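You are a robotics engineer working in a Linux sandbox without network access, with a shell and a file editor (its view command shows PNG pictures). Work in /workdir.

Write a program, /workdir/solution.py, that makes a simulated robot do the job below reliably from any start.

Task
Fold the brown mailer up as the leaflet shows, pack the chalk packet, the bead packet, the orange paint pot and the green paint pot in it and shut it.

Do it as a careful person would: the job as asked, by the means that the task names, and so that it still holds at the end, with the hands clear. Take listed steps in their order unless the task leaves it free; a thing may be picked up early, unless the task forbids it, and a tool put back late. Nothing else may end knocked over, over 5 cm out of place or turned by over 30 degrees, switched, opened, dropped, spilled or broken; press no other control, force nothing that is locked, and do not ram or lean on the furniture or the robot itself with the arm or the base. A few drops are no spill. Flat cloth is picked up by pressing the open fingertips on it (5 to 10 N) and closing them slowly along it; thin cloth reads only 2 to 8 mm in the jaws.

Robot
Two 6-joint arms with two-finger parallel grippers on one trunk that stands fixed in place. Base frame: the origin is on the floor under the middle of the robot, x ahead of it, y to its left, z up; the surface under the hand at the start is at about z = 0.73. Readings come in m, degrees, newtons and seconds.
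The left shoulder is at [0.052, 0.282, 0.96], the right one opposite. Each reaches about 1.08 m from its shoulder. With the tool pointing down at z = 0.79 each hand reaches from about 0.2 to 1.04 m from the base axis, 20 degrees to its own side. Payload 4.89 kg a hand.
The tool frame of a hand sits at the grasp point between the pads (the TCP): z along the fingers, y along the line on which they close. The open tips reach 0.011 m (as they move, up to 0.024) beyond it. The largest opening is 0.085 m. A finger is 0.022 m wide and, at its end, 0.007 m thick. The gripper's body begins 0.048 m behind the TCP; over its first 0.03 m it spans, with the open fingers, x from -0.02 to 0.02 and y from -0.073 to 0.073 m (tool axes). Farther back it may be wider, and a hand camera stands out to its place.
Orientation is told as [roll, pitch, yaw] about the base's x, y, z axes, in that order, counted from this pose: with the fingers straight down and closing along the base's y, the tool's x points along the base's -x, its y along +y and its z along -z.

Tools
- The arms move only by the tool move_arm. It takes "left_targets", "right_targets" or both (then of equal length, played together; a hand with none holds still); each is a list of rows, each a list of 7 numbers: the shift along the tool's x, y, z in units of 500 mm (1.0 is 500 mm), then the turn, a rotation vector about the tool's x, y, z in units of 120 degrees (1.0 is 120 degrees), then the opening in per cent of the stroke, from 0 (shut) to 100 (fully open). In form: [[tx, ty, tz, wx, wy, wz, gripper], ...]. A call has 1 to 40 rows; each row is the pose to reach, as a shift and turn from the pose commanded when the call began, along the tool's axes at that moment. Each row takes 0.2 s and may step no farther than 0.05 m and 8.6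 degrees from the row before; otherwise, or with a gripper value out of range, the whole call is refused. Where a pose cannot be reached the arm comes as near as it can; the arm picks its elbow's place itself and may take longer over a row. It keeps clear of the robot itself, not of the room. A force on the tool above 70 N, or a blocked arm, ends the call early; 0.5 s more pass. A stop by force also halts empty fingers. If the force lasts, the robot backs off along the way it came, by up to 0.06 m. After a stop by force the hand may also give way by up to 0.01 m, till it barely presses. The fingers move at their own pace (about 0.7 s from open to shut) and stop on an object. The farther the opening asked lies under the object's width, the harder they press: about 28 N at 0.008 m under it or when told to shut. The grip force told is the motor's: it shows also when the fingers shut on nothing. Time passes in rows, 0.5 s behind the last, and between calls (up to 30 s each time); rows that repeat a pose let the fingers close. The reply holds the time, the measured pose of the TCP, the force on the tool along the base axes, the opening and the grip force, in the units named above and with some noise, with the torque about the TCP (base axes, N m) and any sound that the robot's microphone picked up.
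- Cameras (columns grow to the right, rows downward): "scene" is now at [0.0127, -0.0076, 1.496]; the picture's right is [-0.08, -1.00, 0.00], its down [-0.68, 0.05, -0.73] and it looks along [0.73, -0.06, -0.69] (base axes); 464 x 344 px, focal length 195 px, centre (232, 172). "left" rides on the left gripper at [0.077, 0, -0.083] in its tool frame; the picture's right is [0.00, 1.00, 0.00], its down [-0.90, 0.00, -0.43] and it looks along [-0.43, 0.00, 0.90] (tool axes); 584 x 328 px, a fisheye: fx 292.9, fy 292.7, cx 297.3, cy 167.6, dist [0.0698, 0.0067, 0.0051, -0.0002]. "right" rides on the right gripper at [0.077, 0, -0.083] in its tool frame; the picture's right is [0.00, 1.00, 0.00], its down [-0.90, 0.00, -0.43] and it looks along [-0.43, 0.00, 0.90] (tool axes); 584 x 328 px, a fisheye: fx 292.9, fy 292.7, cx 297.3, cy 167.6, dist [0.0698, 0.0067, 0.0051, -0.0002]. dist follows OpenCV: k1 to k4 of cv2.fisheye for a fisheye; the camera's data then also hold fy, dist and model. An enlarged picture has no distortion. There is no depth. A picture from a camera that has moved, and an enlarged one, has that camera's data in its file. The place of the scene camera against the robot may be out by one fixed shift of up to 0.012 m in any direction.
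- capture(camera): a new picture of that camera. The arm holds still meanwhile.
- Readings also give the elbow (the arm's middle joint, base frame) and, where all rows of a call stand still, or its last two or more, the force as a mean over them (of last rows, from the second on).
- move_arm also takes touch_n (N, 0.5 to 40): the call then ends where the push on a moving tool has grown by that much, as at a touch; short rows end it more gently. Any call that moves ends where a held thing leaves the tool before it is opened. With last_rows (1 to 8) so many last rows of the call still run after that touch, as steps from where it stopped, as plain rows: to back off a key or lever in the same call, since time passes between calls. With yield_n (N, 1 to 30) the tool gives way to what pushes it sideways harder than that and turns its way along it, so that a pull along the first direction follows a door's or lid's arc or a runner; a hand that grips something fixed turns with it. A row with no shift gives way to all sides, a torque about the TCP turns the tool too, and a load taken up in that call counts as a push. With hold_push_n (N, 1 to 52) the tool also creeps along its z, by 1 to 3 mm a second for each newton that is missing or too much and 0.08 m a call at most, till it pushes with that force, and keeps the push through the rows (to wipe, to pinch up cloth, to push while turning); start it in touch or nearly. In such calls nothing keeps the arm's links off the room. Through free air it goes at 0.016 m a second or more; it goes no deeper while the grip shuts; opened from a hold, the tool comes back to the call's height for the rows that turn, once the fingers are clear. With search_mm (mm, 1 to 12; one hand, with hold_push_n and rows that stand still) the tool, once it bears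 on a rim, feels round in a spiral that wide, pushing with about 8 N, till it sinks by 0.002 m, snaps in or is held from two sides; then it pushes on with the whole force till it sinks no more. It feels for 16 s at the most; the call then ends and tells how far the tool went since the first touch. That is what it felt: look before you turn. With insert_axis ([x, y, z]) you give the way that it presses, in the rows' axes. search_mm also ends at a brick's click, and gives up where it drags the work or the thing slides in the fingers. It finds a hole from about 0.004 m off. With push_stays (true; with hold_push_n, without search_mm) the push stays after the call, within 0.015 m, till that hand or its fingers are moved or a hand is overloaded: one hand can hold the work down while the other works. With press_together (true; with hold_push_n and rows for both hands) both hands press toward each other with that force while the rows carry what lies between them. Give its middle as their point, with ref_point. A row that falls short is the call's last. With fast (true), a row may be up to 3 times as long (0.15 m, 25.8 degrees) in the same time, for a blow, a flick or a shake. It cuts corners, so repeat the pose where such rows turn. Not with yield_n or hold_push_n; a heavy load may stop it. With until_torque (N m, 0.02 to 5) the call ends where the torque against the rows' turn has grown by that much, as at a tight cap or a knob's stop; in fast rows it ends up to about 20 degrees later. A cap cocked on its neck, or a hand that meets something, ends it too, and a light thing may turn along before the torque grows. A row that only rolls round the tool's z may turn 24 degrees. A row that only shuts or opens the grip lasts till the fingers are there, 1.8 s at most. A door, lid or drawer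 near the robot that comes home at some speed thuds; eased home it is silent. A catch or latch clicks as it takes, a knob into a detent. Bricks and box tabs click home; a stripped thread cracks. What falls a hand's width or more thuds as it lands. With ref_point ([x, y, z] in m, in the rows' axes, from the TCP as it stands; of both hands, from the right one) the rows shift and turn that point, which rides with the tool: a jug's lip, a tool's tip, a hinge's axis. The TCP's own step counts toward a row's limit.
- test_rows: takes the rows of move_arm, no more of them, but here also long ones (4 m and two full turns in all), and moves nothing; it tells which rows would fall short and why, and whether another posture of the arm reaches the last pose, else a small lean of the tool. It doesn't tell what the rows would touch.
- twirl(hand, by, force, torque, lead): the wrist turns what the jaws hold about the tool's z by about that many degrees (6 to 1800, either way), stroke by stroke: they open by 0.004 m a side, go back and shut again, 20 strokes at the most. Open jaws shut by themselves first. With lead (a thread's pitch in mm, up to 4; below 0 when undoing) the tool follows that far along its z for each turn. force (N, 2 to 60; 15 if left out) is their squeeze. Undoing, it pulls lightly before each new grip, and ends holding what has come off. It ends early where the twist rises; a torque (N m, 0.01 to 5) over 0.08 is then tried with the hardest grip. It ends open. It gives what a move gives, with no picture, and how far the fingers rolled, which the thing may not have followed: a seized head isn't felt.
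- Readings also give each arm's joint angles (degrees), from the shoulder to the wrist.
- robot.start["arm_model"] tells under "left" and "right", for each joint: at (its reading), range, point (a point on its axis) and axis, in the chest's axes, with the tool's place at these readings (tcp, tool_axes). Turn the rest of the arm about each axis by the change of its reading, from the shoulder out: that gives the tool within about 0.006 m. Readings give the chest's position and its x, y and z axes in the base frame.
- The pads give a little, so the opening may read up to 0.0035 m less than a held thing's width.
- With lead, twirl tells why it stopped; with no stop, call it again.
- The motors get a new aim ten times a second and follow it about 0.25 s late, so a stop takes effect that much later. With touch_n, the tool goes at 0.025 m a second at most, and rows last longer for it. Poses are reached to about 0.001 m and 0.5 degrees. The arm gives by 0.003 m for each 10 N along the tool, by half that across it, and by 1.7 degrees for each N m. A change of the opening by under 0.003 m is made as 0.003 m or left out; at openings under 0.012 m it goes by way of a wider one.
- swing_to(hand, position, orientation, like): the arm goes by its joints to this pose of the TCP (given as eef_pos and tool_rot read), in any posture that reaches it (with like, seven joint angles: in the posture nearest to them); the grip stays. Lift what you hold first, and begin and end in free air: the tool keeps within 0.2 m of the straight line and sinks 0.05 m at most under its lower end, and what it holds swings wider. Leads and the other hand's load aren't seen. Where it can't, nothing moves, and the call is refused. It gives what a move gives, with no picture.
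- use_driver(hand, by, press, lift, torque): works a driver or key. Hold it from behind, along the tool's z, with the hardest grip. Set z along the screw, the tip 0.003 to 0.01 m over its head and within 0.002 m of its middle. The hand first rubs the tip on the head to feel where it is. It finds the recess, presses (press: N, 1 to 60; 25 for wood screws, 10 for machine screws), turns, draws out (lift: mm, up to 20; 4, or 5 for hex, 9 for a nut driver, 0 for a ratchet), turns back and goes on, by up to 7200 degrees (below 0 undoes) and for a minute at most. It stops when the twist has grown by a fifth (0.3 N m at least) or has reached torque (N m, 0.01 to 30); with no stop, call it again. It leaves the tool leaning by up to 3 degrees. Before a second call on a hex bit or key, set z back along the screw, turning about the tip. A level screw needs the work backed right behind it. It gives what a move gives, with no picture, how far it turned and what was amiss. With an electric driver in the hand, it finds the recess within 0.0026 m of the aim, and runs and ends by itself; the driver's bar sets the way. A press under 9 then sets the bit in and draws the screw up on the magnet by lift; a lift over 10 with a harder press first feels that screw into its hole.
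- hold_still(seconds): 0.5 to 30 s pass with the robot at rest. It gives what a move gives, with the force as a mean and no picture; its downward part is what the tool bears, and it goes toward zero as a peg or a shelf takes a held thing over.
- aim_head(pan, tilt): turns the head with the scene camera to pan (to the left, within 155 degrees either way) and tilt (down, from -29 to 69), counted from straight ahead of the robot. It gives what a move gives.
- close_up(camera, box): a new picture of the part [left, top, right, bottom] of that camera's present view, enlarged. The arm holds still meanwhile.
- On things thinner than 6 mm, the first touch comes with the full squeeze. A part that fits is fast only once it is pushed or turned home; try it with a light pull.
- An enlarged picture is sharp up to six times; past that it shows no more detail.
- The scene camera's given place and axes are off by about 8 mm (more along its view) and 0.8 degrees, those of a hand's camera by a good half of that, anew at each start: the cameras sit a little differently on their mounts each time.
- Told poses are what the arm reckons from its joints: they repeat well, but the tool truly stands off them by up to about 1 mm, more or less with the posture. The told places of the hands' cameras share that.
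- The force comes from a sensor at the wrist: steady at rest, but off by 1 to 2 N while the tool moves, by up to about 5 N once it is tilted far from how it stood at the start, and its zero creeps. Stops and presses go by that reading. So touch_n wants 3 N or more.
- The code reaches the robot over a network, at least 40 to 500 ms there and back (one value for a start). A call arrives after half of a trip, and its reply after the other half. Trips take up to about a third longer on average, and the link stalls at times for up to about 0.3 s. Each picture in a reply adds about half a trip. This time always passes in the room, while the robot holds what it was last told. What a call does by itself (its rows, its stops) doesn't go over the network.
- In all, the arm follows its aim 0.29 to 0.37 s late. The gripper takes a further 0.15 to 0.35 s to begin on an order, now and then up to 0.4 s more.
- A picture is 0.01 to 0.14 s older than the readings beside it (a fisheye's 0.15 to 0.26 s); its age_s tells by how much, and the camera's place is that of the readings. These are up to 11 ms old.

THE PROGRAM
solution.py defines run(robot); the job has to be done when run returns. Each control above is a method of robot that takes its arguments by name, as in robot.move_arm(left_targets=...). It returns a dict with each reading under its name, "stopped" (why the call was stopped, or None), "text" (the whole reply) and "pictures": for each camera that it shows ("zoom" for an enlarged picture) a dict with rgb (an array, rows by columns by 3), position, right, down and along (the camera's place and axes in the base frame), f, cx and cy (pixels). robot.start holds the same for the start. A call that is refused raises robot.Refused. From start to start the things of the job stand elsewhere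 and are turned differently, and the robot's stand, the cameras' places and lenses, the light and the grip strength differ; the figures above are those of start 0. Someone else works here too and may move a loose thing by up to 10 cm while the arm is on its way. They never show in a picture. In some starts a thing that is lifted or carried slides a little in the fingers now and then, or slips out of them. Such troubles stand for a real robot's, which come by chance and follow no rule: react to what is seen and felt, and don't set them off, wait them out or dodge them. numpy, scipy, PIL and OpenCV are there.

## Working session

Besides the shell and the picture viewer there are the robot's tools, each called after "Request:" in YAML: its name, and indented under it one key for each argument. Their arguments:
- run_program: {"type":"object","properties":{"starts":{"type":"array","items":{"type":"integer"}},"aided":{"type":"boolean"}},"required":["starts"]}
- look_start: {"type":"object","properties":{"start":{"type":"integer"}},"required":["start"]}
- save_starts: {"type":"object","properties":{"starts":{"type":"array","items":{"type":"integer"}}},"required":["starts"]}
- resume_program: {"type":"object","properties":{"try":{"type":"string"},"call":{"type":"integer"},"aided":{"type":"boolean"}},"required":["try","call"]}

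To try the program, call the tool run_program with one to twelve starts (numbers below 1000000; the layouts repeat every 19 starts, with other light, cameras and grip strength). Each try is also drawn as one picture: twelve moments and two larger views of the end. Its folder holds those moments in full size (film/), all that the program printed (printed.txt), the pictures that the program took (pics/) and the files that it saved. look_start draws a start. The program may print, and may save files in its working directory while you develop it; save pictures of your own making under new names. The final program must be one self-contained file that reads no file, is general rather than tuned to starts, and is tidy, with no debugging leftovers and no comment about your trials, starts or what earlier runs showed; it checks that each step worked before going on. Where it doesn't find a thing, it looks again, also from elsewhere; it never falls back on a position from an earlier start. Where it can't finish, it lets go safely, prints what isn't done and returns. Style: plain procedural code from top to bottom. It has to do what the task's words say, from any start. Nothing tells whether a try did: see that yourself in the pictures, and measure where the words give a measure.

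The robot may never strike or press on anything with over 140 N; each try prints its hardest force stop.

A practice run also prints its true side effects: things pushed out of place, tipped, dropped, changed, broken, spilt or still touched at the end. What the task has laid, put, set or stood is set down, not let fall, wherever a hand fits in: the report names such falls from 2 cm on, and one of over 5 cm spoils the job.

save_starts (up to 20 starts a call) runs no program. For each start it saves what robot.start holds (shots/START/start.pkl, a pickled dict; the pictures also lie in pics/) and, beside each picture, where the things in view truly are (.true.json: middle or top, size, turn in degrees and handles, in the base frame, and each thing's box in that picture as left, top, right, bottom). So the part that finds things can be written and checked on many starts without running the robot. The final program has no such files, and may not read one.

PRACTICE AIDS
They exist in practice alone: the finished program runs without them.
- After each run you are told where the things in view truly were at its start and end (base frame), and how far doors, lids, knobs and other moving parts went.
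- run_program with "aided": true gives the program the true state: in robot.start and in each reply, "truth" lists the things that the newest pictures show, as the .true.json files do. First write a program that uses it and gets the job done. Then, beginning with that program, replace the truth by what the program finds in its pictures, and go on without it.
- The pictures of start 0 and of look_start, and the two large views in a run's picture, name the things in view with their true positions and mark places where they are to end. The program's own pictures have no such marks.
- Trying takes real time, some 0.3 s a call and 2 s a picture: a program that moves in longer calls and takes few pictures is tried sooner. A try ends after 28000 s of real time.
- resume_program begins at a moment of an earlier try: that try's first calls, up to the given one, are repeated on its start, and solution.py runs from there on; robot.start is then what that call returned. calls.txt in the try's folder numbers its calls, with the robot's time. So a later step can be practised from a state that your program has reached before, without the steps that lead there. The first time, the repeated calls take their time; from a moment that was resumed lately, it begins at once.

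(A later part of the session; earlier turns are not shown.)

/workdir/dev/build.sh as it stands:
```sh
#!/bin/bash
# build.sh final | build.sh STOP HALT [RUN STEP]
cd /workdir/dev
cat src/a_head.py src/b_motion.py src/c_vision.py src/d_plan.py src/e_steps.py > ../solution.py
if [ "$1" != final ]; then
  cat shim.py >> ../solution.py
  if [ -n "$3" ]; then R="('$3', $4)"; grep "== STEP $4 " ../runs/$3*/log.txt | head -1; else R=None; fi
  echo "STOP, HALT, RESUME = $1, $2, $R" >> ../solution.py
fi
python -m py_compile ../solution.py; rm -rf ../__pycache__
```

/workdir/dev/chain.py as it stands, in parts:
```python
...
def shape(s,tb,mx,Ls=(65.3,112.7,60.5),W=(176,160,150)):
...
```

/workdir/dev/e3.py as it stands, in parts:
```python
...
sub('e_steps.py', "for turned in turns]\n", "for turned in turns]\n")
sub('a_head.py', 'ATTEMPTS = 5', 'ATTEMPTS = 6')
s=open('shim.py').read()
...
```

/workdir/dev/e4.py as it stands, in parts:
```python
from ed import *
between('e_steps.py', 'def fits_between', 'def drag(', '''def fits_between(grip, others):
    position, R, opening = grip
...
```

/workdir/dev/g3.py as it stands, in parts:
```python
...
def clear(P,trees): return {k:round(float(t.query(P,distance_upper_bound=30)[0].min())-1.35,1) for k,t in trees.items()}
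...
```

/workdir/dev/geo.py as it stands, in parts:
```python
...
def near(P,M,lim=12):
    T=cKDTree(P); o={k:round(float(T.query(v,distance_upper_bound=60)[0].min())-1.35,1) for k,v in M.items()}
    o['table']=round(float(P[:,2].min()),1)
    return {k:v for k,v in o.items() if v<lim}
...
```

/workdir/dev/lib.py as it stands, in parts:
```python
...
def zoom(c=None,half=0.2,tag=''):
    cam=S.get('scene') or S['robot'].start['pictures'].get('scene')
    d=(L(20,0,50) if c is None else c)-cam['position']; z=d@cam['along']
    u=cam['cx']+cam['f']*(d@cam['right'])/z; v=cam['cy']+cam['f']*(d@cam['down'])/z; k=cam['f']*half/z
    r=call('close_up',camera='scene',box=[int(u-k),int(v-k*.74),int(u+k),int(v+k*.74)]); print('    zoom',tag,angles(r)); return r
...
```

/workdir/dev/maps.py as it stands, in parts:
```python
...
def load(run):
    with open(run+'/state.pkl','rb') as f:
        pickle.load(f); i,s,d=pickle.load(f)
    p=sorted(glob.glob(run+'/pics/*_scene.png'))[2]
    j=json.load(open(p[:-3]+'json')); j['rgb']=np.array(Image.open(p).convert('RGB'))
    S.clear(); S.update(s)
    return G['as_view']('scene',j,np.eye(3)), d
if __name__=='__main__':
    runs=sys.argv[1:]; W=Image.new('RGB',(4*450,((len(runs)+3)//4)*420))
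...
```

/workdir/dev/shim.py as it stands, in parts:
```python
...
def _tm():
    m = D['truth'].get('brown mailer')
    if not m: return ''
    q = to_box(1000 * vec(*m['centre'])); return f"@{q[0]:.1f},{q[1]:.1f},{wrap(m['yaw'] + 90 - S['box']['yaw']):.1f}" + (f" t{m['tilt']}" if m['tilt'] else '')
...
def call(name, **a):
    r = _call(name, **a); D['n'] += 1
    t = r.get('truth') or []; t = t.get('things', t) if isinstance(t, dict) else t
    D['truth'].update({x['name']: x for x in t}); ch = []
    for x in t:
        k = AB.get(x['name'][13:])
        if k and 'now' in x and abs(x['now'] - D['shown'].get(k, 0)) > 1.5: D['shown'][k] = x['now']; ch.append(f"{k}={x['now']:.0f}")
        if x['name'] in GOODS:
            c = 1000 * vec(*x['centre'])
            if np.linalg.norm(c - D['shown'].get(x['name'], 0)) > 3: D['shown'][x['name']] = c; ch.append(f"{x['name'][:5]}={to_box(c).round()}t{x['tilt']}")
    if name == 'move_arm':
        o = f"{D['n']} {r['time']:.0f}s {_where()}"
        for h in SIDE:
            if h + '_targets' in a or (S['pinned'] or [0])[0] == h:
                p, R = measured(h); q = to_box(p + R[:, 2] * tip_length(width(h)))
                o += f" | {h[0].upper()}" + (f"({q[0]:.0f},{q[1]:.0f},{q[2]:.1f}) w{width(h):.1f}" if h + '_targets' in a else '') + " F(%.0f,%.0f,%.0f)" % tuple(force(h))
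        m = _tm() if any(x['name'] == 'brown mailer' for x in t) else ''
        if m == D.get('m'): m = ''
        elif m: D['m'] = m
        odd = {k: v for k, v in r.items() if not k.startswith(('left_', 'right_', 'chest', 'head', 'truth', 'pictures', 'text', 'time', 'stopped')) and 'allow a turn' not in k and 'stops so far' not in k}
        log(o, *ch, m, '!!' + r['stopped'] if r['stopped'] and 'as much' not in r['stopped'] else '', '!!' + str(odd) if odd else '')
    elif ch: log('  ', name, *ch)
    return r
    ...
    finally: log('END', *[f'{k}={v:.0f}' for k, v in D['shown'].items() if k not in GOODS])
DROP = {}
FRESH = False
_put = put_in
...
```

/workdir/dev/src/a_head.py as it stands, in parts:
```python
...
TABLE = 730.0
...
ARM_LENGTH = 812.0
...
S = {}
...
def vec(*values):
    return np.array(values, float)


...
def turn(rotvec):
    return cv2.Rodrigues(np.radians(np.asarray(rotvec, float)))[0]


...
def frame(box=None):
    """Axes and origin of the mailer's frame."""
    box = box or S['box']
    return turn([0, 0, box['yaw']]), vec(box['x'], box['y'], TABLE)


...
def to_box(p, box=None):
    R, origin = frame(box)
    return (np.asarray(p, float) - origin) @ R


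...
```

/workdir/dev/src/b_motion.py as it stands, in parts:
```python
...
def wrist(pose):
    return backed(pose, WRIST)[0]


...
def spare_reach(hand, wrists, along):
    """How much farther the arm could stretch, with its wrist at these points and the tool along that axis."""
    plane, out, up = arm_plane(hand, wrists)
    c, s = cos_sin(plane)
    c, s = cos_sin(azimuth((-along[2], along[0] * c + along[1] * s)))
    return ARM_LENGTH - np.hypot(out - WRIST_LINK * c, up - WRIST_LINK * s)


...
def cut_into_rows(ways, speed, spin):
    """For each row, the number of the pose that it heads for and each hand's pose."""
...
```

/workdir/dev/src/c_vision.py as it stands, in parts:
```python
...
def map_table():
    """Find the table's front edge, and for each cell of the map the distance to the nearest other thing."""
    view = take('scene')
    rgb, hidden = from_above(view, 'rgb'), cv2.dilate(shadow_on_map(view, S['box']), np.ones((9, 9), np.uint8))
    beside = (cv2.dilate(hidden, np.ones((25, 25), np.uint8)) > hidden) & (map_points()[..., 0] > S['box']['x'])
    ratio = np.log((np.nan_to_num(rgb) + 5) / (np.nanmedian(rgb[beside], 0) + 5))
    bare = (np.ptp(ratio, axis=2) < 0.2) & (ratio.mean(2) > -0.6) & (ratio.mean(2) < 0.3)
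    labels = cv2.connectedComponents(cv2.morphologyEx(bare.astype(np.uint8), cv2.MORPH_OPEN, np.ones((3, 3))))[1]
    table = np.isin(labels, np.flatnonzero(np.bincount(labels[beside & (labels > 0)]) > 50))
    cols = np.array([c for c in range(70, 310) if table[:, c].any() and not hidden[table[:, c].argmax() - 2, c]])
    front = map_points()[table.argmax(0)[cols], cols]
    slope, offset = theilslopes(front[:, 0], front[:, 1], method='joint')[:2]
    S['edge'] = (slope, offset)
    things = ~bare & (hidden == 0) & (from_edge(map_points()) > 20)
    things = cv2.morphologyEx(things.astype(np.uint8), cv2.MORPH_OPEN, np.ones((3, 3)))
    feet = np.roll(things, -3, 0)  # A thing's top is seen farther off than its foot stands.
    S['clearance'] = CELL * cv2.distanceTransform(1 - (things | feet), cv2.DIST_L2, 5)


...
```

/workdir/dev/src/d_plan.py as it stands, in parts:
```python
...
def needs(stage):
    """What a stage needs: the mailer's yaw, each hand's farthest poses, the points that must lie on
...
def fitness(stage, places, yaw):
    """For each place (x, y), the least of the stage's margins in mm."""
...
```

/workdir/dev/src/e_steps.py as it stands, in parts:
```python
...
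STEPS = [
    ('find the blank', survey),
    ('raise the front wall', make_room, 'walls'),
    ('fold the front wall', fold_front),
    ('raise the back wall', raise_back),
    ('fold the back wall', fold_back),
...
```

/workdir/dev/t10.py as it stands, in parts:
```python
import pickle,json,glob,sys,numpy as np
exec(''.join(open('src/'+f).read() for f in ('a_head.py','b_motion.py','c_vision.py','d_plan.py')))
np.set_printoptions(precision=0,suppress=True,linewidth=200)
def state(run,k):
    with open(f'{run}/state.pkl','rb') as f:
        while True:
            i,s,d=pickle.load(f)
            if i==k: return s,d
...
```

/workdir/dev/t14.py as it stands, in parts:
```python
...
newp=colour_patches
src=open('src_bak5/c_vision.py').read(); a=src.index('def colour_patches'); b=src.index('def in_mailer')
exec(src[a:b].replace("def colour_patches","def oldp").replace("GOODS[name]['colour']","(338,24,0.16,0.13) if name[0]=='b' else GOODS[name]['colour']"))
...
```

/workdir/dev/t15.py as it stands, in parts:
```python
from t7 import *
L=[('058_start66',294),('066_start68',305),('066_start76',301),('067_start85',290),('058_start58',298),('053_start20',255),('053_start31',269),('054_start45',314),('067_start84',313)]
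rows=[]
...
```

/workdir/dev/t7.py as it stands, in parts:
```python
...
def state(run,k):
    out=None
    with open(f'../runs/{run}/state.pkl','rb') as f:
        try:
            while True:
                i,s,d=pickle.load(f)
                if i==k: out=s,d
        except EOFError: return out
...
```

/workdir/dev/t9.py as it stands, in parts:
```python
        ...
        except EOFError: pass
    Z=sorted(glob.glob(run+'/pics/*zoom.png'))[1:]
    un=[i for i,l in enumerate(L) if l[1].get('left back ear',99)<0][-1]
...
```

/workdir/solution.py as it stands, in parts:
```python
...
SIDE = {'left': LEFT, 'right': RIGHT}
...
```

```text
truly, at the end (base frame, m): brown mailer middle [0.708, 0.201, 0.731], turned -89.0 degrees; chalk packet middle [0.712, 0.257, 0.743], turned -89.0 degrees; brown mailer inside top [0.712, 0.201, 0.733], turned -89.0 degrees; bead packet middle [0.71, 0.144, 0.744], turned -89.0 degrees; orange paint pot middle [0.738, 0.201, 0.745], turned -177.0 degrees; green paint pot middle [0.691, 0.201, 0.745], turned -176.0 degrees; brown mailer left wall top middle [0.707, 0.289, 0.797], turned to 79.2 degrees (shut 90.0, open 0.0); brown mailer left front ear middle [0.674, 0.289, 0.763], turned to 89.5 degrees (shut 90.0, open 0.0); goods tray middle [0.717, -0.237, 0.736], turned -155.0 degrees; brown mailer left outer wall middle [0.707, 0.292, 0.764], turned to 89.7 degrees (shut 90.0, open 0.0); brown mailer left inner wall middle [0.707, 0.285, 0.766], turned to 100.2 degrees (shut 90.0, open 0.0); brown mailer left lid wing middle [0.708, 0.281, 0.77], turned to 88.9 degrees (shut 90.0, open 0.0)
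truly, parts that move: brown mailer front wall turns from 90 (shut) to 0 (open) degrees: 0 at the start, 0 to 160.9 on the way, 89.3 at the end; brown mailer left front ear turns from 90 (shut) to 0 (open) degrees: -0 at the start, -77.2 to 147.9 on the way, 89.5 at the end; brown mailer left outer wall turns from 90 (shut) to 0 (open) degrees: -0 at the start, -0.1 to 90.5 on the way, 89.7 at the end; brown mailer left wall top turns from 90 (shut) to 0 (open) degrees: 0 at the start, -3.3 to 81 on the way, 79.2 at the end; brown mailer right front ear turns from 90 (shut) to 0 (open) degrees: -0 at the start, -77.2 to 150.9 on the way, 89.5 at the end; brown mailer back wall turns from 90 (shut) to 0 (open) degrees: -0 at the start, -0 to 160.3 on the way, 91.1 at the end; brown mailer right outer wall turns from 90 (shut) to 0 (open) degrees: -0 at the start, -0.1 to 90.4 on the way, 89.7 at the end; brown mailer left inner wall turns from 90 (shut) to 0 (open) degrees: 0 at the start, -0.1 to 126.7 on the way, 100.2 at the end
The mailer is folded, packed and shut.

start 121: the program ran to its end; ended at 917 s after 344 calls; force stops 0; side effects: none; picture: runs/068_start121/film.png
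truly, at the start (base frame, m): brown mailer middle [0.75, 0.01, 0.731], turned -69.0 degrees; chalk packet middle [0.807, -0.269, 0.744], turned -100.0 degrees; brown mailer inside top [0.754, 0.011, 0.733], turned -69.0 degrees; bead packet middle [0.795, -0.34, 0.745], turned -100.0 degrees; orange paint pot middle [0.702, -0.251, 0.746], turned -100.0 degrees; green paint pot middle [0.69, -0.322, 0.746], turned -100.0 degrees; brown mailer left front ear middle [0.625, 0.083, 0.731], turned to -0.0 degrees (shut 90.0, open 0.0); brown mailer left wall top middle [0.692, 0.159, 0.731], turned to 0.0 degrees (shut 90.0, open 0.0); brown mailer left outer wall middle [0.705, 0.125, 0.731], turned to -0.0 degrees (shut 90.0, open 0.0); brown mailer left inner wall middle [0.679, 0.191, 0.731], turned to 0.0 degrees (shut 90.0, open 0.0); brown mailer front wall middle [0.665, -0.023, 0.731], turned to 0.0 degrees (shut 90.0, open 0.0); brown mailer left back ear middle [0.793, 0.149, 0.731], turned to 0.0 degrees (shut 90.0, open 0.0); brown mailer back wall middle [0.835, 0.043, 0.731], turned to -0.0 degrees (shut 90.0, open 0.0); brown mailer right front ear middle [0.707, -0.129, 0.731], turned to -0.0 degrees (shut 90.0, open 0.0); brown mailer left lid wing middle [0.882, 0.172, 0.731], turned to 0.0 degrees (shut 90.0, open 0.0); brown mailer right outer wall middle [0.795, -0.105, 0.731], turned to -0.0 degrees (shut 90.0, open 0.0)
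truly, at the end (base frame, m): brown mailer middle [0.699, 0.09, 0.731], turned -88.0 degrees; chalk packet middle [0.708, 0.145, 0.743], turned -88.0 degrees; brown mailer inside top [0.703, 0.09, 0.733], turned -88.0 degrees; bead packet middle [0.708, 0.032, 0.744], turned -89.0 degrees; orange paint pot middle [0.734, 0.089, 0.745], turned -112.0 degrees; green paint pot middle [0.688, 0.088, 0.745], turned -107.0 degrees
truly, parts that move: brown mailer left front ear turns from 90 (shut) to 0 (open) degrees: -0 at the start, -77.3 to 148.1 on the way, 89.5 at the end; brown mailer left wall top turns from 90 (shut) to 0 (open) degrees: 0 at the start, -3.3 to 80.5 on the way, 79.3 at the end; brown mailer left outer wall turns from 90 (shut) to 0 (open) degrees: -0 at the start, -0.1 to 90.5 on the way, 89.7 at the end; brown mailer left inner wall turns from 90 (shut) to 0 (open) degrees: 0 at the start, -0.1 to 125.5 on the way, 100 at the end; brown mailer front wall turns from 90 (shut) to 0 (open) degrees: 0 at the start, 0 to 161 on the way, 89.3 at the end; brown mailer left back ear turns from 90 (shut) to 0 (open) degrees: 0 at the start, -66.5 to 149.4 on the way, 89.5 at the end; brown mailer back wall turns from 90 (shut) to 0 (open) degrees: -0 at the start, -0 to 159.4 on the way, 91 at the end; brown mailer right front ear turns from 90 (shut) to 0 (open) degrees: -0 at the start, -77.3 to 146.2 on the way, 89.5 at the end
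The mailer is folded, packed and shut.

start 122: the program ran to its end; ended at 894 s after 358 calls; force stops 0; side effects: none; picture: runs/068_start122/film.png
truly, at the start (base frame, m): brown mailer middle [0.844, 0.274, 0.731], turned 66.0 degrees; chalk packet middle [0.841, -0.173, 0.744], turned 171.0 degrees; brown mailer inside top [0.84, 0.276, 0.733], turned 66.0 degrees; bead packet middle [0.77, -0.161, 0.745], turned 171.0 degrees; orange paint pot middle [0.858, -0.067, 0.746], turned 171.0 degrees; green paint pot middle [0.787, -0.056, 0.746], turned 171.0 degrees; brown mailer lid middle [0.678, 0.347, 0.731], turned to -0.0 degrees (shut 90.0, open 0.0); brown mailer back wall middle [0.76, 0.311, 0.731], turned to -0.0 degrees (shut 90.0, open 0.0); brown mailer left lid wing middle [0.636, 0.252, 0.731], turned to 0.0 degrees (shut 90.0, open 0.0); brown mailer tuck flap middle [0.599, 0.381, 0.731], turned to -0.0 degrees (shut 90.0, open 0.0); brown mailer right lid wing middle [0.719, 0.442, 0.731], turned to 0.0 degrees (shut 90.0, open 0.0); brown mailer left back ear middle [0.716, 0.206, 0.731], turned to 0.0 degrees (shut 90.0, open 0.0); brown mailer right back ear middle [0.807, 0.414, 0.731], turned to -0.0 degrees (shut 90.0, open 0.0); brown mailer left outer wall middle [0.795, 0.161, 0.731], turned to -0.0 degrees (shut 90.0, open 0.0); brown mailer right outer wall middle [0.894, 0.387, 0.731], turned to -0.0 degrees (shut 90.0, open 0.0); goods tray middle [0.811, -0.133, 0.736], turned 171.0 degrees
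truly, at the end (base frame, m): brown mailer middle [0.759, 0.15, 0.731], turned -88.0 degrees; chalk packet middle [0.768, 0.204, 0.743], turned 91.0 degrees; brown mailer inside top [0.763, 0.15, 0.733], turned -88.0 degrees; bead packet middle [0.771, 0.092, 0.744], turned 93.0 degrees; orange paint pot middle [0.792, 0.15, 0.745], turned 149.0 degrees; green paint pot middle [0.746, 0.147, 0.745], turned 146.0 degrees
truly, parts that move: brown mailer lid turns from 90 (shut) to 0 (open) degrees: -0 at the start, -53.4 to 91.5 on the way, 91.2 at the end; brown mailer back wall turns from 90 (shut) to 0 (open) degrees: -0 at the start, -0 to 156 on the way, 91.1 at the end; brown mailer left lid wing turns from 90 (shut) to 0 (open) degrees: 0 at the start, -0.5 to 90.8 on the way, 89.1 at the end; brown mailer tuck flap turns from 90 (shut) to 0 (open) degrees: -0 at the start, -13.2 to 134.5 on the way, 88.4 at the end; brown mailer right lid wing turns from 90 (shut) to 0 (open) degrees: 0 at the start, 0 to 92.1 on the way, 88.9 at the end; brown mailer left back ear turns from 90 (shut) to 0 (open) degrees: 0 at the start, -55.4 to 148.3 on the way, 89.5 at the end; brown mailer right back ear turns from 90 (shut) to 0 (open) degrees: -0 at the start, -55.4 to 146.5 on the way, 89.5 at the end; brown mailer left outer wall turns from 90 (shut) to 0 (open) degrees: -0 at the start, -0.1 to 90.4 on the way, 89.7 at the end
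The mailer is folded, packed and shut.
```

```bash
cd /workdir/dev; cp -r src src_bak6; cat > ends.py <<'EOF'
import sys,glob,cv2,numpy as np
ims=[]
for r in sorted(glob.glob(f'../runs/{sys.argv[1]}_*')):
    im=cv2.imread(sorted(glob.glob(r+'/pics/*zoom.png'))[-1]); h,w=im.shape[:2]
    im=cv2.resize(im[int(h*.2):int(h*.85),int(w*.2):int(w*.8)],(360,290),interpolation=cv2.INTER_AREA); cv2.putText(im,r.split('start')[-1],(5,22),0,0.8,(0,255,255),2); ims.append(im)
while len(ims)%4: ims.append(ims[0]*0)
cv2.imwrite('v.png',np.vstack([np.hstack(ims[i:i+4]) for i in range(0,len(ims),4)]))
EOF
python ends.py 068; tail -75 ../runs/068_start117/calls.txt | head -32 | cut -c1-200
```

```text
110 344.6 s move_arm
111 346.4 s move_arm
112 348.4 s move_arm
113 351.8 s move_arm
114 360.8 s move_arm
115 365.3 s move_arm
116 372.0 s move_arm
117 373.4 s move_arm
118 374.7 s move_arm
119 376.0 s move_arm
120 377.4 s move_arm
121 378.7 s move_arm
122 380.1 s move_arm
123 381.4 s move_arm
124 381.8 s close_up
125 385.4 s move_arm
126 387.3 s move_arm
127 389.3 s move_arm
128 391.0 s move_arm
129 392.8 s move_arm
130 394.1 s move_arm
131 395.5 s move_arm
132 396.8 s move_arm
133 398.1 s move_arm
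134 399.5 s move_arm
135 400.8 s move_arm
136 402.2 s move_arm
137 402.6 s close_up
138 406.3 s move_arm
139 408.1 s move_arm
140 410.0 s move_arm
141 411.7 s move_arm
```

View /workdir/dev/v.png

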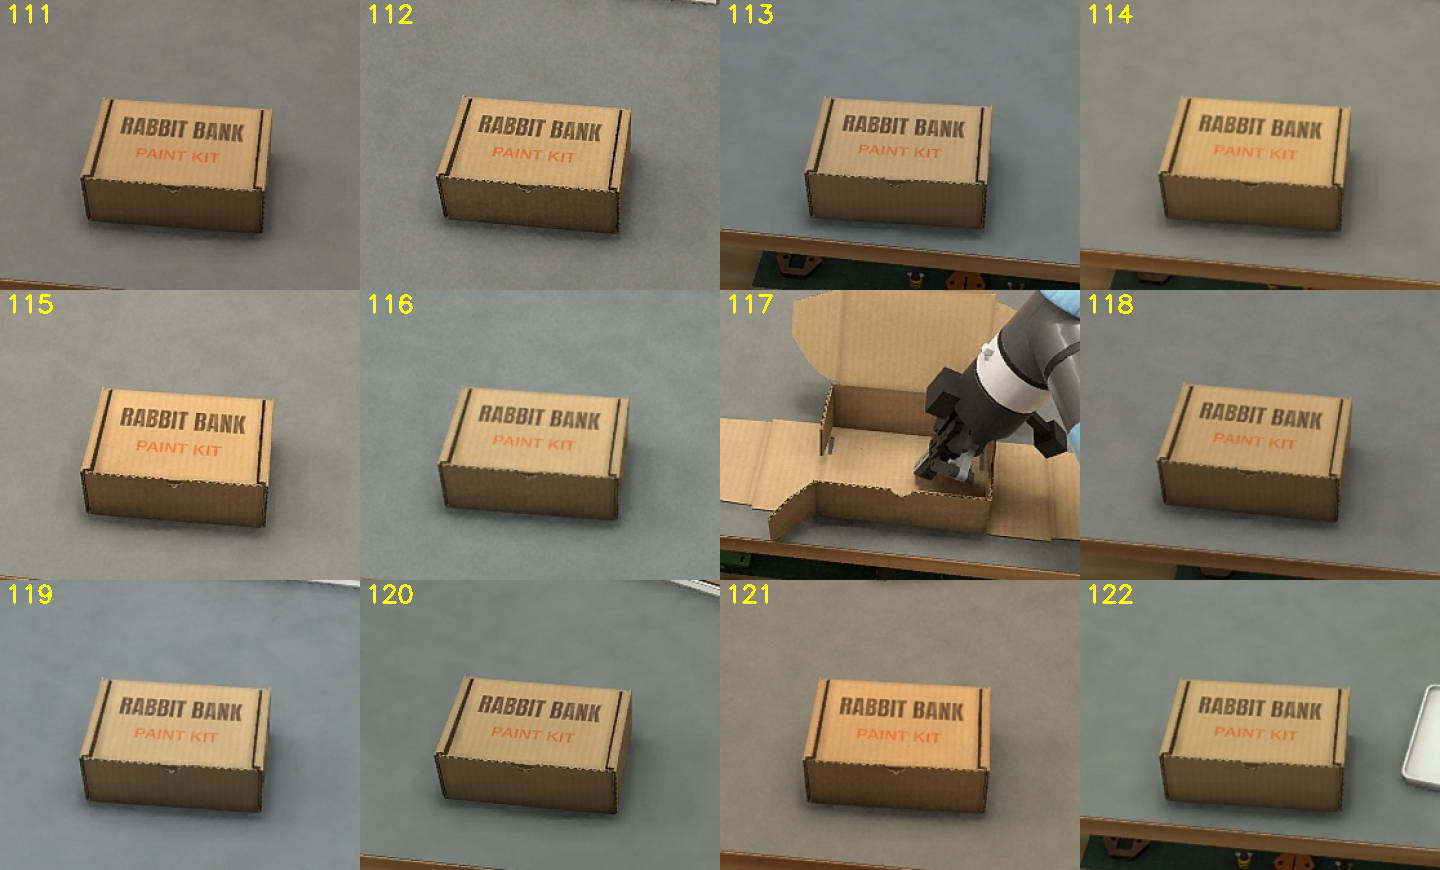

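View /workdir/runs/068_start117/film.png

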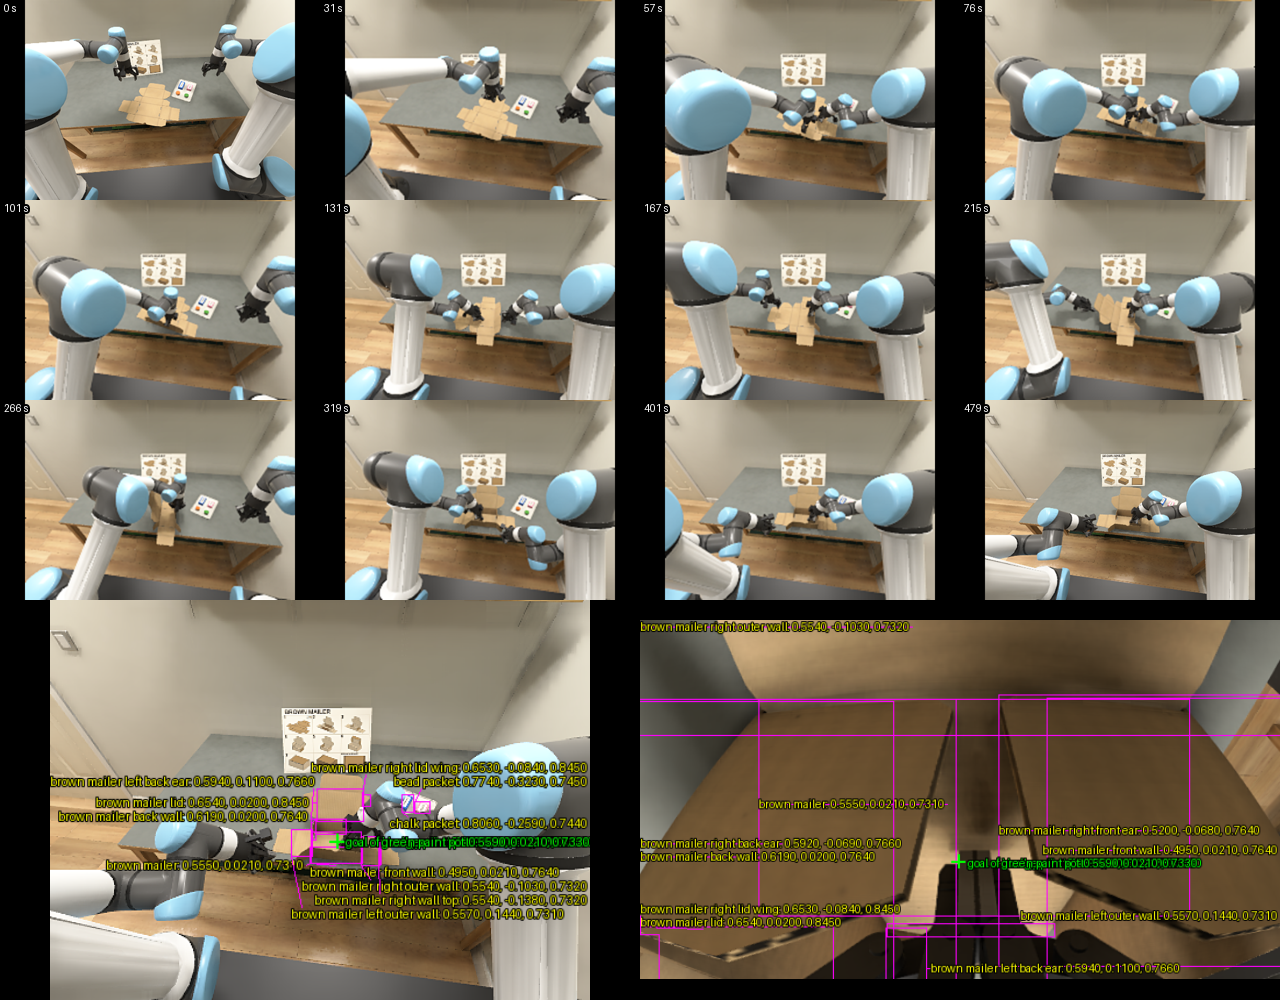

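```bash
cd /workdir/dev; python - <<'EOF'
s=open('shim.py').read()
s=s.replace("""        m = _tm() if any(""","""        if JOINTS: o += ''.join(f" J{h[0]}" + str(np.round(r[h + '_joint angles']).astype(int).tolist()) for h in SIDE if h + '_targets' in a)
        m = _tm() if any(""").replace("DROP = {}","DROP = {}\nJOINTS = False")
open('shim.py','w').write(s)
EOF
./build.sh 6 True; echo "JOINTS = True" >> ../solution.py; python - <<'EOF'
import pickle,glob,json
s=pickle.load(open(sorted(glob.glob('/workdir/shots/*/start.pkl'))[0],'rb'))
for k,v in s['arm_model']['left'].items(): print(k,v)
EOF
```

```text
at [3.25, 18.51, 0.0, 87.78, 106.3, 89.95, 3.23]
range [[-170.0, 170.0], [-95.0, 112.0], [0.0, 0.0], [2.0, 164.0], [-66.0, 273.0], [-170.0, 170.0], [-175.0, 175.0]]
point [[0.06, 0.42, 0.0], [0.0522, 0.2822, 0.0], [0.0522, 0.2822, 0.0], [0.1943, 0.4054, 0.403], [0.57, 0.384, 0.293], [0.5628, 0.2572, 0.293], [0.6626, 0.2515, 0.193]]
axis [[0.0, 0.0, -1.0], [0.0567, 0.9984, 0.0], [0.0, 0.0, 0.0], [0.0567, 0.9984, 0.0], [-0.0567, -0.9984, 0.0], [0.9984, -0.0567, 0.0], [0.0, 0.0009, 1.0]]
slides [False, False, False, False, False, False, False]
tcp [0.6626, 0.2514, 0.051]
tool_axes [[-1.0, 0.0003, 0.0], [0.0003, 1.0, -0.0009], [0.0, -0.0009, -1.0]]
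```

Request:
run_program:
  starts: [117]
  aided: true

```text
start 117: the program ran to its end; ended at 376 s after 120 calls; force stops 0; side effects: kit is still touched; picture: runs/069_start117/film.png
truly, at the start (base frame, m): brown mailer middle [0.571, 0.035, 0.731], turned -106.0 degrees; chalk packet middle [0.808, -0.258, 0.744], turned -118.0 degrees; brown mailer inside top [0.575, 0.034, 0.733], turned -106.0 degrees; bead packet middle [0.774, -0.322, 0.745], turned -118.0 degrees; orange paint pot middle [0.713, -0.208, 0.746], turned -118.0 degrees; green paint pot middle [0.68, -0.272, 0.746], turned -118.0 degrees; brown mailer left outer wall middle [0.605, 0.154, 0.731], turned to -0.0 degrees (shut 90.0, open 0.0); brown mailer left wall top middle [0.614, 0.188, 0.731], turned to 0.0 degrees (shut 90.0, open 0.0); brown mailer left back ear middle [0.689, 0.12, 0.731], turned to 0.0 degrees (shut 90.0, open 0.0); brown mailer left inner wall middle [0.624, 0.222, 0.731], turned to 0.0 degrees (shut 90.0, open 0.0); brown mailer left front ear middle [0.515, 0.169, 0.731], turned to -0.0 degrees (shut 90.0, open 0.0); brown mailer left lid wing middle [0.774, 0.085, 0.731], turned to 0.0 degrees (shut 90.0, open 0.0); brown mailer back wall middle [0.659, 0.01, 0.731], turned to -0.0 degrees (shut 90.0, open 0.0); goods tray middle [0.76, -0.273, 0.736], turned -118.0 degrees; brown mailer front wall middle [0.483, 0.059, 0.731], turned to 0.0 degrees (shut 90.0, open 0.0); brown mailer lid middle [0.746, -0.014, 0.731], turned to -0.0 degrees (shut 90.0, open 0.0)
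truly, at the end (base frame, m): brown mailer middle [0.579, 0.049, 0.731], turned -90.0 degrees; chalk packet middle [0.808, -0.258, 0.744], turned -118.0 degrees; brown mailer inside top [0.583, 0.049, 0.733], turned -90.0 degrees; bead packet middle [0.774, -0.322, 0.745], turned -118.0 degrees; orange paint pot middle [0.713, -0.208, 0.746], turned -118.0 degrees; green paint pot middle [0.68, -0.272, 0.746], turned -118.0 degrees; brown mailer front wall middle [0.518, 0.049, 0.764], turned to 86.8 degrees (shut 90.0, open 0.0); brown mailer back wall middle [0.643, 0.049, 0.764], turned to 82.4 degrees (shut 90.0, open 0.0); brown mailer right front ear middle [0.545, -0.04, 0.764], turned to 87.3 degrees (shut 90.0, open 0.0); brown mailer right back ear middle [0.617, -0.041, 0.766], turned to 85.0 degrees (shut 90.0, open 0.0); brown mailer right outer wall middle [0.58, -0.075, 0.732], turned to 0.1 degrees (shut 90.0, open 0.0); brown mailer left back ear middle [0.616, 0.138, 0.766], turned to 86.1 degrees (shut 90.0, open 0.0); brown mailer lid middle [0.677, 0.049, 0.845], turned to -23.9 degrees (shut 90.0, open 0.0); brown mailer right wall top middle [0.58, -0.11, 0.732], turned to -0.1 degrees (shut 90.0, open 0.0); brown mailer left outer wall middle [0.579, 0.172, 0.732], turned to 0.2 degrees (shut 90.0, open 0.0); brown mailer right lid wing middle [0.678, -0.054, 0.845], turned to -0.0 degrees (shut 90.0, open 0.0)
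truly, parts that move: brown mailer left outer wall turns from 90 (shut) to 0 (open) degrees: -0 at the start, -0 to 0.3 on the way, 0.2 at the end; brown mailer left wall top turns from 90 (shut) to 0 (open) degrees: 0 at the start, -0.1 to 0 on the way, -0.1 at the end; brown mailer left back ear turns from 90 (shut) to 0 (open) degrees: 0 at the start, -71.6 to 149 on the way, 86.1 at the end; brown mailer left inner wall turns from 90 (shut) to 0 (open) degrees: 0 at the start, -0.1 to 0 on the way, -0.1 at the end; brown mailer left front ear turns from 90 (shut) to 0 (open) degrees: -0 at the start, -78.1 to -0 on the way, -42.6 at the end; brown mailer left lid wing turns from 90 (shut) to 0 (open) degrees: 0 at the start, 0 to 0.1 on the way, -0 at the end; brown mailer back wall turns from 90 (shut) to 0 (open) degrees: -0 at the start, -0 to 160.6 on the way, 82.4 at the end; brown mailer front wall turns from 90 (shut) to 0 (open) degrees: 0 at the start, 0 to 161.2 on the way, 86.8 at the end
```

```bash
cd /workdir/runs/069_start117; grep -n "STEP 5" -A45 log.txt | cut -c1-420; grep PLAN log.txt
```

```text
87:== STEP 5 fold the ears in n=88 t=251 @0.8,0.2,-0.3
88-   PLAN right now -126 best 35 at [580.  50.   0.]
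89-89 254s park:353<make_room<fold_ears:1076 | L(497,155,264.8) w0.0 F(-2,-1,-1) | R(-364,189,264.9) w0.0 F(-0,1,-1) Jl[-34, -13, 0, 120, 107, 90, -34] Jr[-9, -19, 0, 124, 105, 90, -9] @0.8,0.2,-0.3  
90-90 259s approach:338<grip_front<make_room | L(-59,-35,108.5) w44.0 F(-1,-0,0) Jl[28, 41, 0, 77, 118, 90, 28] rbe=-36   
91-91 260s grip_front:965<make_room<fold_ears:1076 | L(-59,-35,38.1) w44.0 F(-0,-0,0) Jl[28, 46, 0, 79, 125, 90, 28]   
92-92 264s set_opening:345<grip_front<make_room | L(-59,-35,35.4) w2.8 F(-0,-1,0) Jl[28, 46, 0, 79, 125, 90, 28] F=90 @-0.2,0.2,-0.3  
93-93 272s make_room:1000<fold_ears:1076 | L(-9,87,37.8) w2.8 F(1,-0,-0) Jl[29, 33, 0, 104, 136, 90, -61] B=86 @24.9,28.1,-90.3 t1  
94-94 274s release_front:974<make_room<fold_ears:1076 | L(-59,-35,41.5) w44.0 F(0,1,-0) Jl[29, 32, 0, 104, 136, 90, -61] @-1.0,-1.0,0.0  
95-95 276s release_front:975<make_room<fold_ears:1076 | L(-60,-36,109.1) w44.0 F(1,0,-1) Jl[29, 26, 0, 101, 128, 90, -61]   
96-96 280s park:353<release_front<make_room | L(-133,469,270.0) w44.0 F(1,0,-1) Jl[-34, -14, 0, 120, 106, 90, -34]   
97-   LOOK 97 moved 1.6 share 0.96 box 580,49,0.0 err @-0.6,0.4,-0.0 F=93/90 lfe=-44/-43 rfe=-44/-43 B=87/86 Lid=-25/-24 lbe=-36/-72 rbe=-36/-36
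98-98 286s approach:338<pin<fold_ear | L(-1,15,17.8) w0.0 F(1,0,0) Jl[12, 35, 0, 112, 152, 66, -77] lbe=-36 @-0.6,0.4,-0.0  
99-99 288s pin:371<fold_ear<fold_ears:1079 | L(-1,15,7.2) w0.0 F(-0,-0,1) Jl[12, 36, 0, 112, 153, 66, -77] @0.4,0.4,-0.0  
100-100 290s press:361<pin<fold_ear | L(-1,15,6.8) w0.0 F(1,0,15) Jl[12, 36, 0, 112, 155, 66, -77]   
101-101 296s approach:338<fold_ear<fold_ears:1079 | L F(1,-0,15) | R(113,-128,12.5) w0.0 F(-0,-1,0) Jr[4, 47, 0, 91, 133, 52, -98]   
102-102 305s fold_ear:1070<fold_ears:1079 | L F(0,1,15) | R(28,-57,11.8) w0.0 F(-2,-0,-0) Jr[18, 44, 0, 116, 194, 71, -26] rbe=147   
103-103 310s fold_ear:1071<fold_ears:1079 | L F(0,1,15) | R(16,-190,98.8) w0.0 F(-0,0,-1) Jr[-2, 25, 0, 119, 149, 52, -82] F=88 B=84 rbe=85   
104-104 317s approach:338<fold_ear<fold_ears:1079 | L F(-0,0,15) | R(-114,-122,12.2) w0.0 F(-1,1,-1) Jr[16, 39, 0, 141, 214, 71, 132] @-0.6,0.4,-0.0  
105-105 327s fold_ear:1070<fold_ears:1079 | L F(0,0,15) | R(-31,-63,12.1) w0.0 F(1,-1,1) Jr[13, 38, 0, 114, 157, 55, 23] rfe=150   
106-106 328s fold_ear:1070<fold_ears:1079 | L F(-0,0,15) | R(-31,-63,12.1) w0.0 F(2,-1,1) Jr[13, 38, 0, 114, 157, 55, 23]   
107-107 333s fold_ear:1071<fold_ears:1079 | L F(-0,0,15) | R(-55,-193,90.0) w0.0 F(1,0,0) Jr[-5, 22, 0, 137, 172, 47, 59] rfe=87   
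108-108 335s unpin:380<pin<fold_ear | L(-1,15,11.8) w0.0 F(-0,0,-2) Jl[12, 36, 0, 112, 154, 66, -77]   
109-109 336s unpin:381<pin<fold_ear | L(-2,62,111.3) w0.0 F(-1,-1,-1) Jl[7, 22, 0, 113, 139, 65, -82]   
110-110 344s approach:338<pin<fold_ear | R(-0,-14,16.3) w0.0 F(1,-0,1) Jr[21, 40, 0, 103, 152, 67, -67]   
111-111 345s pin:371<fold_ear<fold_ears:1079 | R(0,-14,7.4) w0.0 F(0,1,0) Jr[21, 41, 0, 103, 154, 67, -67]   
112-112 347s press:361<pin<fold_ear | R(-0,-14,7.1) w0.0 F(2,0,14) Jr[21, 41, 0, 103, 154, 67, -67]   
113-113 351s approach:338<fold_ear<fold_ears:1079 | L(113,129,11.7) w0.0 F(-0,-0,-1) | R F(2,1,14) Jl[-5, 44, 0, 95, 128, 54, -108]   
114-114 360s fold_ear:1070<fold_ears:1079 | L(28,56,12.7) w0.0 F(-0,1,0) | R F(1,0,14) Jl[7, 41, 0, 125, 195, 65, -36] lbe=149 B=83   
115-115 364s fold_ear:1071<fold_ears:1079 | L(16,191,98.6) w0.0 F(0,-0,-0) | R F(1,-0,15) Jl[-13, 22, 0, 121, 138, 52, -96] lbe=86   
116-116 371s approach:338<fold_ear<fold_ears:1079 | L(-158,173,119.0) w0.0 F(1,0,-0) | R F(2,0,14) Jl[-14, -3, 0, 160, 177, 57, 102]   !!{'left hand out of reach, approached as far as the arm can': "row 28 (row 28: the arm would meet the robot's body; short by 0.02 m and 0.0 degrees)"}
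117-117 372s approach:338<fold_ear<fold_ears:1079 | L(-159,173,117.5) w0.0 F(1,1,-1) | R(-0,-15,7.1) w0.0 F(2,0,14) Jl[-14, -2, 0, 160, 177, 57, 102] Jr[21, 41, 0, 103, 154, 67, -67]   !!{'left hand out of reach, approached as far as the arm can': "row 1 (row 1: the arm would meet the robot's body; short by 0.006 m and 0.0 degrees)"}
118-118 374s approach:338<fold_ear<fold_ears:1079 | L(-158,173,117.0) w0.0 F(0,1,-1) | R(-0,-15,6.9) w0.0 F(3,0,28) Jl[-14, -2, 0, 160, 178, 57, 102] Jr[21, 41, 0, 103, 154, 67, -67]   !!{'left hand out of reach, approached as far as the arm can': "row 1 (row 1: the arm would meet the robot's body; short by 0.004 m and 0.0 degrees)"}
119-119 375s approach:338<fold_ear<fold_ears:1079 | L(-158,173,117.1) w0.0 F(0,1,-1) | R(-0,-15,6.7) w0.0 F(7,-1,43) Jl[-14, -2, 0, 160, 178, 57, 102] Jr[21, 41, 0, 103, 154, 67, -67]   !!{'left hand out of reach, approached as far as the arm can': "row 1 (row 1: the arm would meet the robot's body; short by 0.005 m and 0.0 degrees)"}
120-XX FAILED fold the ears in the arm was stopped: left hand out of reach, approached as far as the arm can, row 1 (row 1: the arm would meet the robot's body; short by 0.005 m and 0.0 degrees)
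121-END F=88 lfe=-43 rfe=87 tk=4 Lid=-24 B=83 rbe=85 lbe=86
   PLAN walls now -183 best 35 at [610.  30.  90.]
   PLAN right now -126 best 35 at [580.  50.   0.]
```

```bash
cd /workdir/dev; cat plans.py; cat > fake.py <<'EOF'
# record all commanded poses of every step, in the mailer's frame
import pickle,sys,numpy as np
exec(''.join(open('src/'+f).read() for f in ('a_head.py','b_motion.py','c_vision.py','d_plan.py','e_steps.py')))
def states(run):
    out={}
    with open(f'../runs/{run}/state.pkl','rb') as f:
        try:
            while True:
                i,s,d=pickle.load(f); out.setdefault(i,s)
        except EOFError: return out
REC=[]
def move(speed=240,spin=42,hold=0,touch=None,resumes=3,**ways):
    ways={h:(w if isinstance(w,list) else [w]) for h,w in ways.items()}
    for _,poses in cut_into_rows(ways,speed,spin):
        for h,p in poses.items(): REC.append((h,to_box(wrist(p)),frame()[0].T@p[1][:,2],to_box(p[0]),sys._getframe(1).f_code.co_name+str(sys._getframe(1).f_lineno)))
        S['pose'].update(poses)
    return False
def nop(*a,**k): return None
check=look=glance=make_room=adopt_measured=press=call=nop
def measured(h): return S['pose'][h][:2]
def force(h): return vec(0,0,0)
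def width(h): return 3
def sticks_out(*a): return False
def record(run='067_start85'):
    st=states(run); out={}
    for i,stage in {2:'walls',3:'walls',4:'walls',5:'right',6:'right',7:'right',8:'right',9:'left',10:'left',11:'left',16:'lid',17:'lid',18:'lid',19:'lid'}.items():
        S.update(st[i]); S['reply']={'left_wrist_force':[0,0,0],'right_wrist_force':[0,0,0]}; REC.clear(); STEPS[i][1](*STEPS[i][2:])
        out.setdefault(stage,[]).extend((i,*r) for r in REC if np.abs(r[3][:2]).max()<260 and r[3][2]<240)
    return st,out
if __name__=='__main__':
    st,out=record()
    for stage,i in (('walls',2),('right',5),('left',9),('lid',16)):
        S.update(st[i]); S['clearance']=S['clearance']*0+99; S['edge']=(0,300)
        places=np.mgrid[450:950:10,-150:450:10].reshape(2,-1).T
        for yaw in needs(stage)[0]+vec(-12,0,12):
            fit=fitness(stage,places,yaw); R=turn([0,0,yaw]); org=np.column_stack([places,np.full(len(places),TABLE)])
            d=np.array([ARM_LENGTH-spare_reach(h,org+R@w,R@a) for _,h,w,a,_,_ in out[stage]])
            ok=fit>=0; near=d.min(0)
            line=f'{stage} {yaw:.0f} ok {ok.sum()} bad {(ok&(near<190)).sum()}'
            for x in range(500,700,40):
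                sel=ok&(places[:,0]==x)
                if sel.any(): k=np.flatnonzero(sel)[near[sel].argmin()]; r=out[stage][d[:,k].argmin()]; line+=f' | {places[k]} {near[k]:.0f} s{r[0]}{r[1][0]}{r[4].round().astype(int)}'
            print(line)
EOF
python fake.py
```

```text
from maps import *
runs={}
for r in sorted(glob.glob('/workdir/runs/05[38]_*')+glob.glob('/workdir/runs/066_*')+glob.glob('/workdir/runs/060_*')):
    if 'END' in open(r+'/log.txt').read(): runs[r]=int(r.split('start')[1])%19
old=G['needs']
st=dict(walls=dict(front=90), right={'front':92,'back':82,'lid':-23,'left front ear':-42,'right front ear':-42,'left back ear':-25,'right back ear':-25})
e={f'{s} {n} ear':88 for s in('left','right') for n in('front','back')}
st['left']={**st['right'],**e,'back':88,'right outer':90,'right top':80,'right inner':100}
st['lid']={**st['left'],'left outer':90,'left top':80,'left inner':100}
seen={}
for r,l in sorted(runs.items(),key=lambda x:(x[1],x[0]),reverse=True):
    seen[l]=seen.get(l,0)+1
    if seen[l]>(3 if l==8 else 1): continue
    v,d=load(r); G['take']=lambda c: v; G['map_table'](); o=[]
    for stage,ang in st.items():
        S['box']={**{k:S['box'][k] for k in('x','y','yaw')},**ang}
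        g,m=G['best_place'](stage); S['box'].update(x=g[0],y=g[1],yaw=g[2]); o.append(f'{stage} {m:3.0f} @{g[0]:.0f},{g[1]:.0f},{G["wrap"](g[2]):.0f}')
    print(l,r[-12:],*o,sep=' | ')
walls 78 ok 2137 bad 3 | [ 500 -150] 238 s2r[-127   35   31] | [ 540 -150] 280 s2r[-127   35   31] | [ 580 -110] 317 s2r[-236  121  230] | [ 620 -120] 346 s2r[-236  121  230] | [ 660 -120] 378 s2r[-236  121  230]
walls 90 ok 2167 bad 0 | [500 210] 286 s2l[40 35 20] | [540  40] 312 s2l[255 147 225] | [580  50] 342 s2l[255 147 225] | [620  50] 373 s2l[255 147 225] | [660  60] 406 s2l[255 147 225]
walls 102 ok 2100 bad 45 | [500 -20] 227 s4l[242   0  69] | [540  70] 263 s2l[236 133 217] | [580  80] 288 s2l[255 147 225] | [620  80] 316 s2l[255 147 225] | [660  90] 346 s2l[255 147 225]
right -12 ok 1791 bad 662 | [ 500 -150] 11 s5r[-138 -150   60] | [ 540 -150] 38 s5r[-153 -166   89] | [ 580 -150] 76 s5r[-168 -183  118] | [ 620 -150] 117 s5r[-168 -183  118] | [ 660 -150] 161 s5r[-168 -183  118]
right 0 ok 1922 bad 914 | [ 500 -100] 55 s5r[-153 -166   89] | [ 540 -130] 95 s5r[-153 -166   89] | [ 580 -110] 134 s5r[-168 -183  118] | [ 620 -120] 174 s5r[-168 -183  118] | [ 660 -130] 216 s5r[-168 -183  118]
right 12 ok 1536 bad 1093 | [500 160] 3 s5l[-138  150   60] | [540 160] 37 s5l[-153  166   89] | [580 150] 76 s5l[-168  183  118] | [620 180] 115 s5l[-168  183  118] | [660 190] 158 s5l[-168  183  118]
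left -12 ok 2022 bad 30 | [500 310] 226 s11l[-52  88 108] | [540 310] 266 s11l[-52  88 108] | [580 300] 307 s11l[-62  88 140] | [620 300] 346 s11l[-62  88 140] | [ 660 -130] 381 s9r[-103 -228  206]
left 0 ok 1989 bad 83 | [500 330] 204 s11l[-52  88 108] | [540 330] 245 s11l[-52  88 108] | [580 330] 286 s11l[-52  88 108] | [620 330] 325 s11l[-62  88 140] | [660 320] 365 s11l[-62  88 140]
left 12 ok 1914 bad 142 | [500 360] 188 s11l[-52  88 108] | [540 360] 229 s11l[-52  88 108] | [580 360] 270 s11l[-52  88 108] | [620 340] 311 s11l[-62  88 140] | [660 300] 354 s11l[-62  88 140]
lid -12 ok 1197 bad 456 | [500 380] 43 s17l[-80  78 113] | [540 360] 130 s17l[-80  78 113] | [580 310] 186 s17l[-80 113 128] | [620 310] 231 s17l[-80  78 113] | [660 280] 274 s17l[-80 113 128]
lid 0 ok 1247 bad 577 | [500 380] 8 s17l[-80 148 143] | [540 310] 96 s17l[-68 147 149] | [580 300] 151 s17l[-68 147 149] | [620 290] 199 s17l[-68 147 149] | [660 280] 243 s17l[-80 148 143]
lid 12 ok 1163 bad 637 | [500 340] 14 s17l[-56 146 154] | [540 370] 70 s17l[-68 147 149] | [580 330] 127 s17l[-68 147 149] | [620 280] 183 s17l[-68 147 149] | [660 210] 247 s17l[-68 147 149]
```

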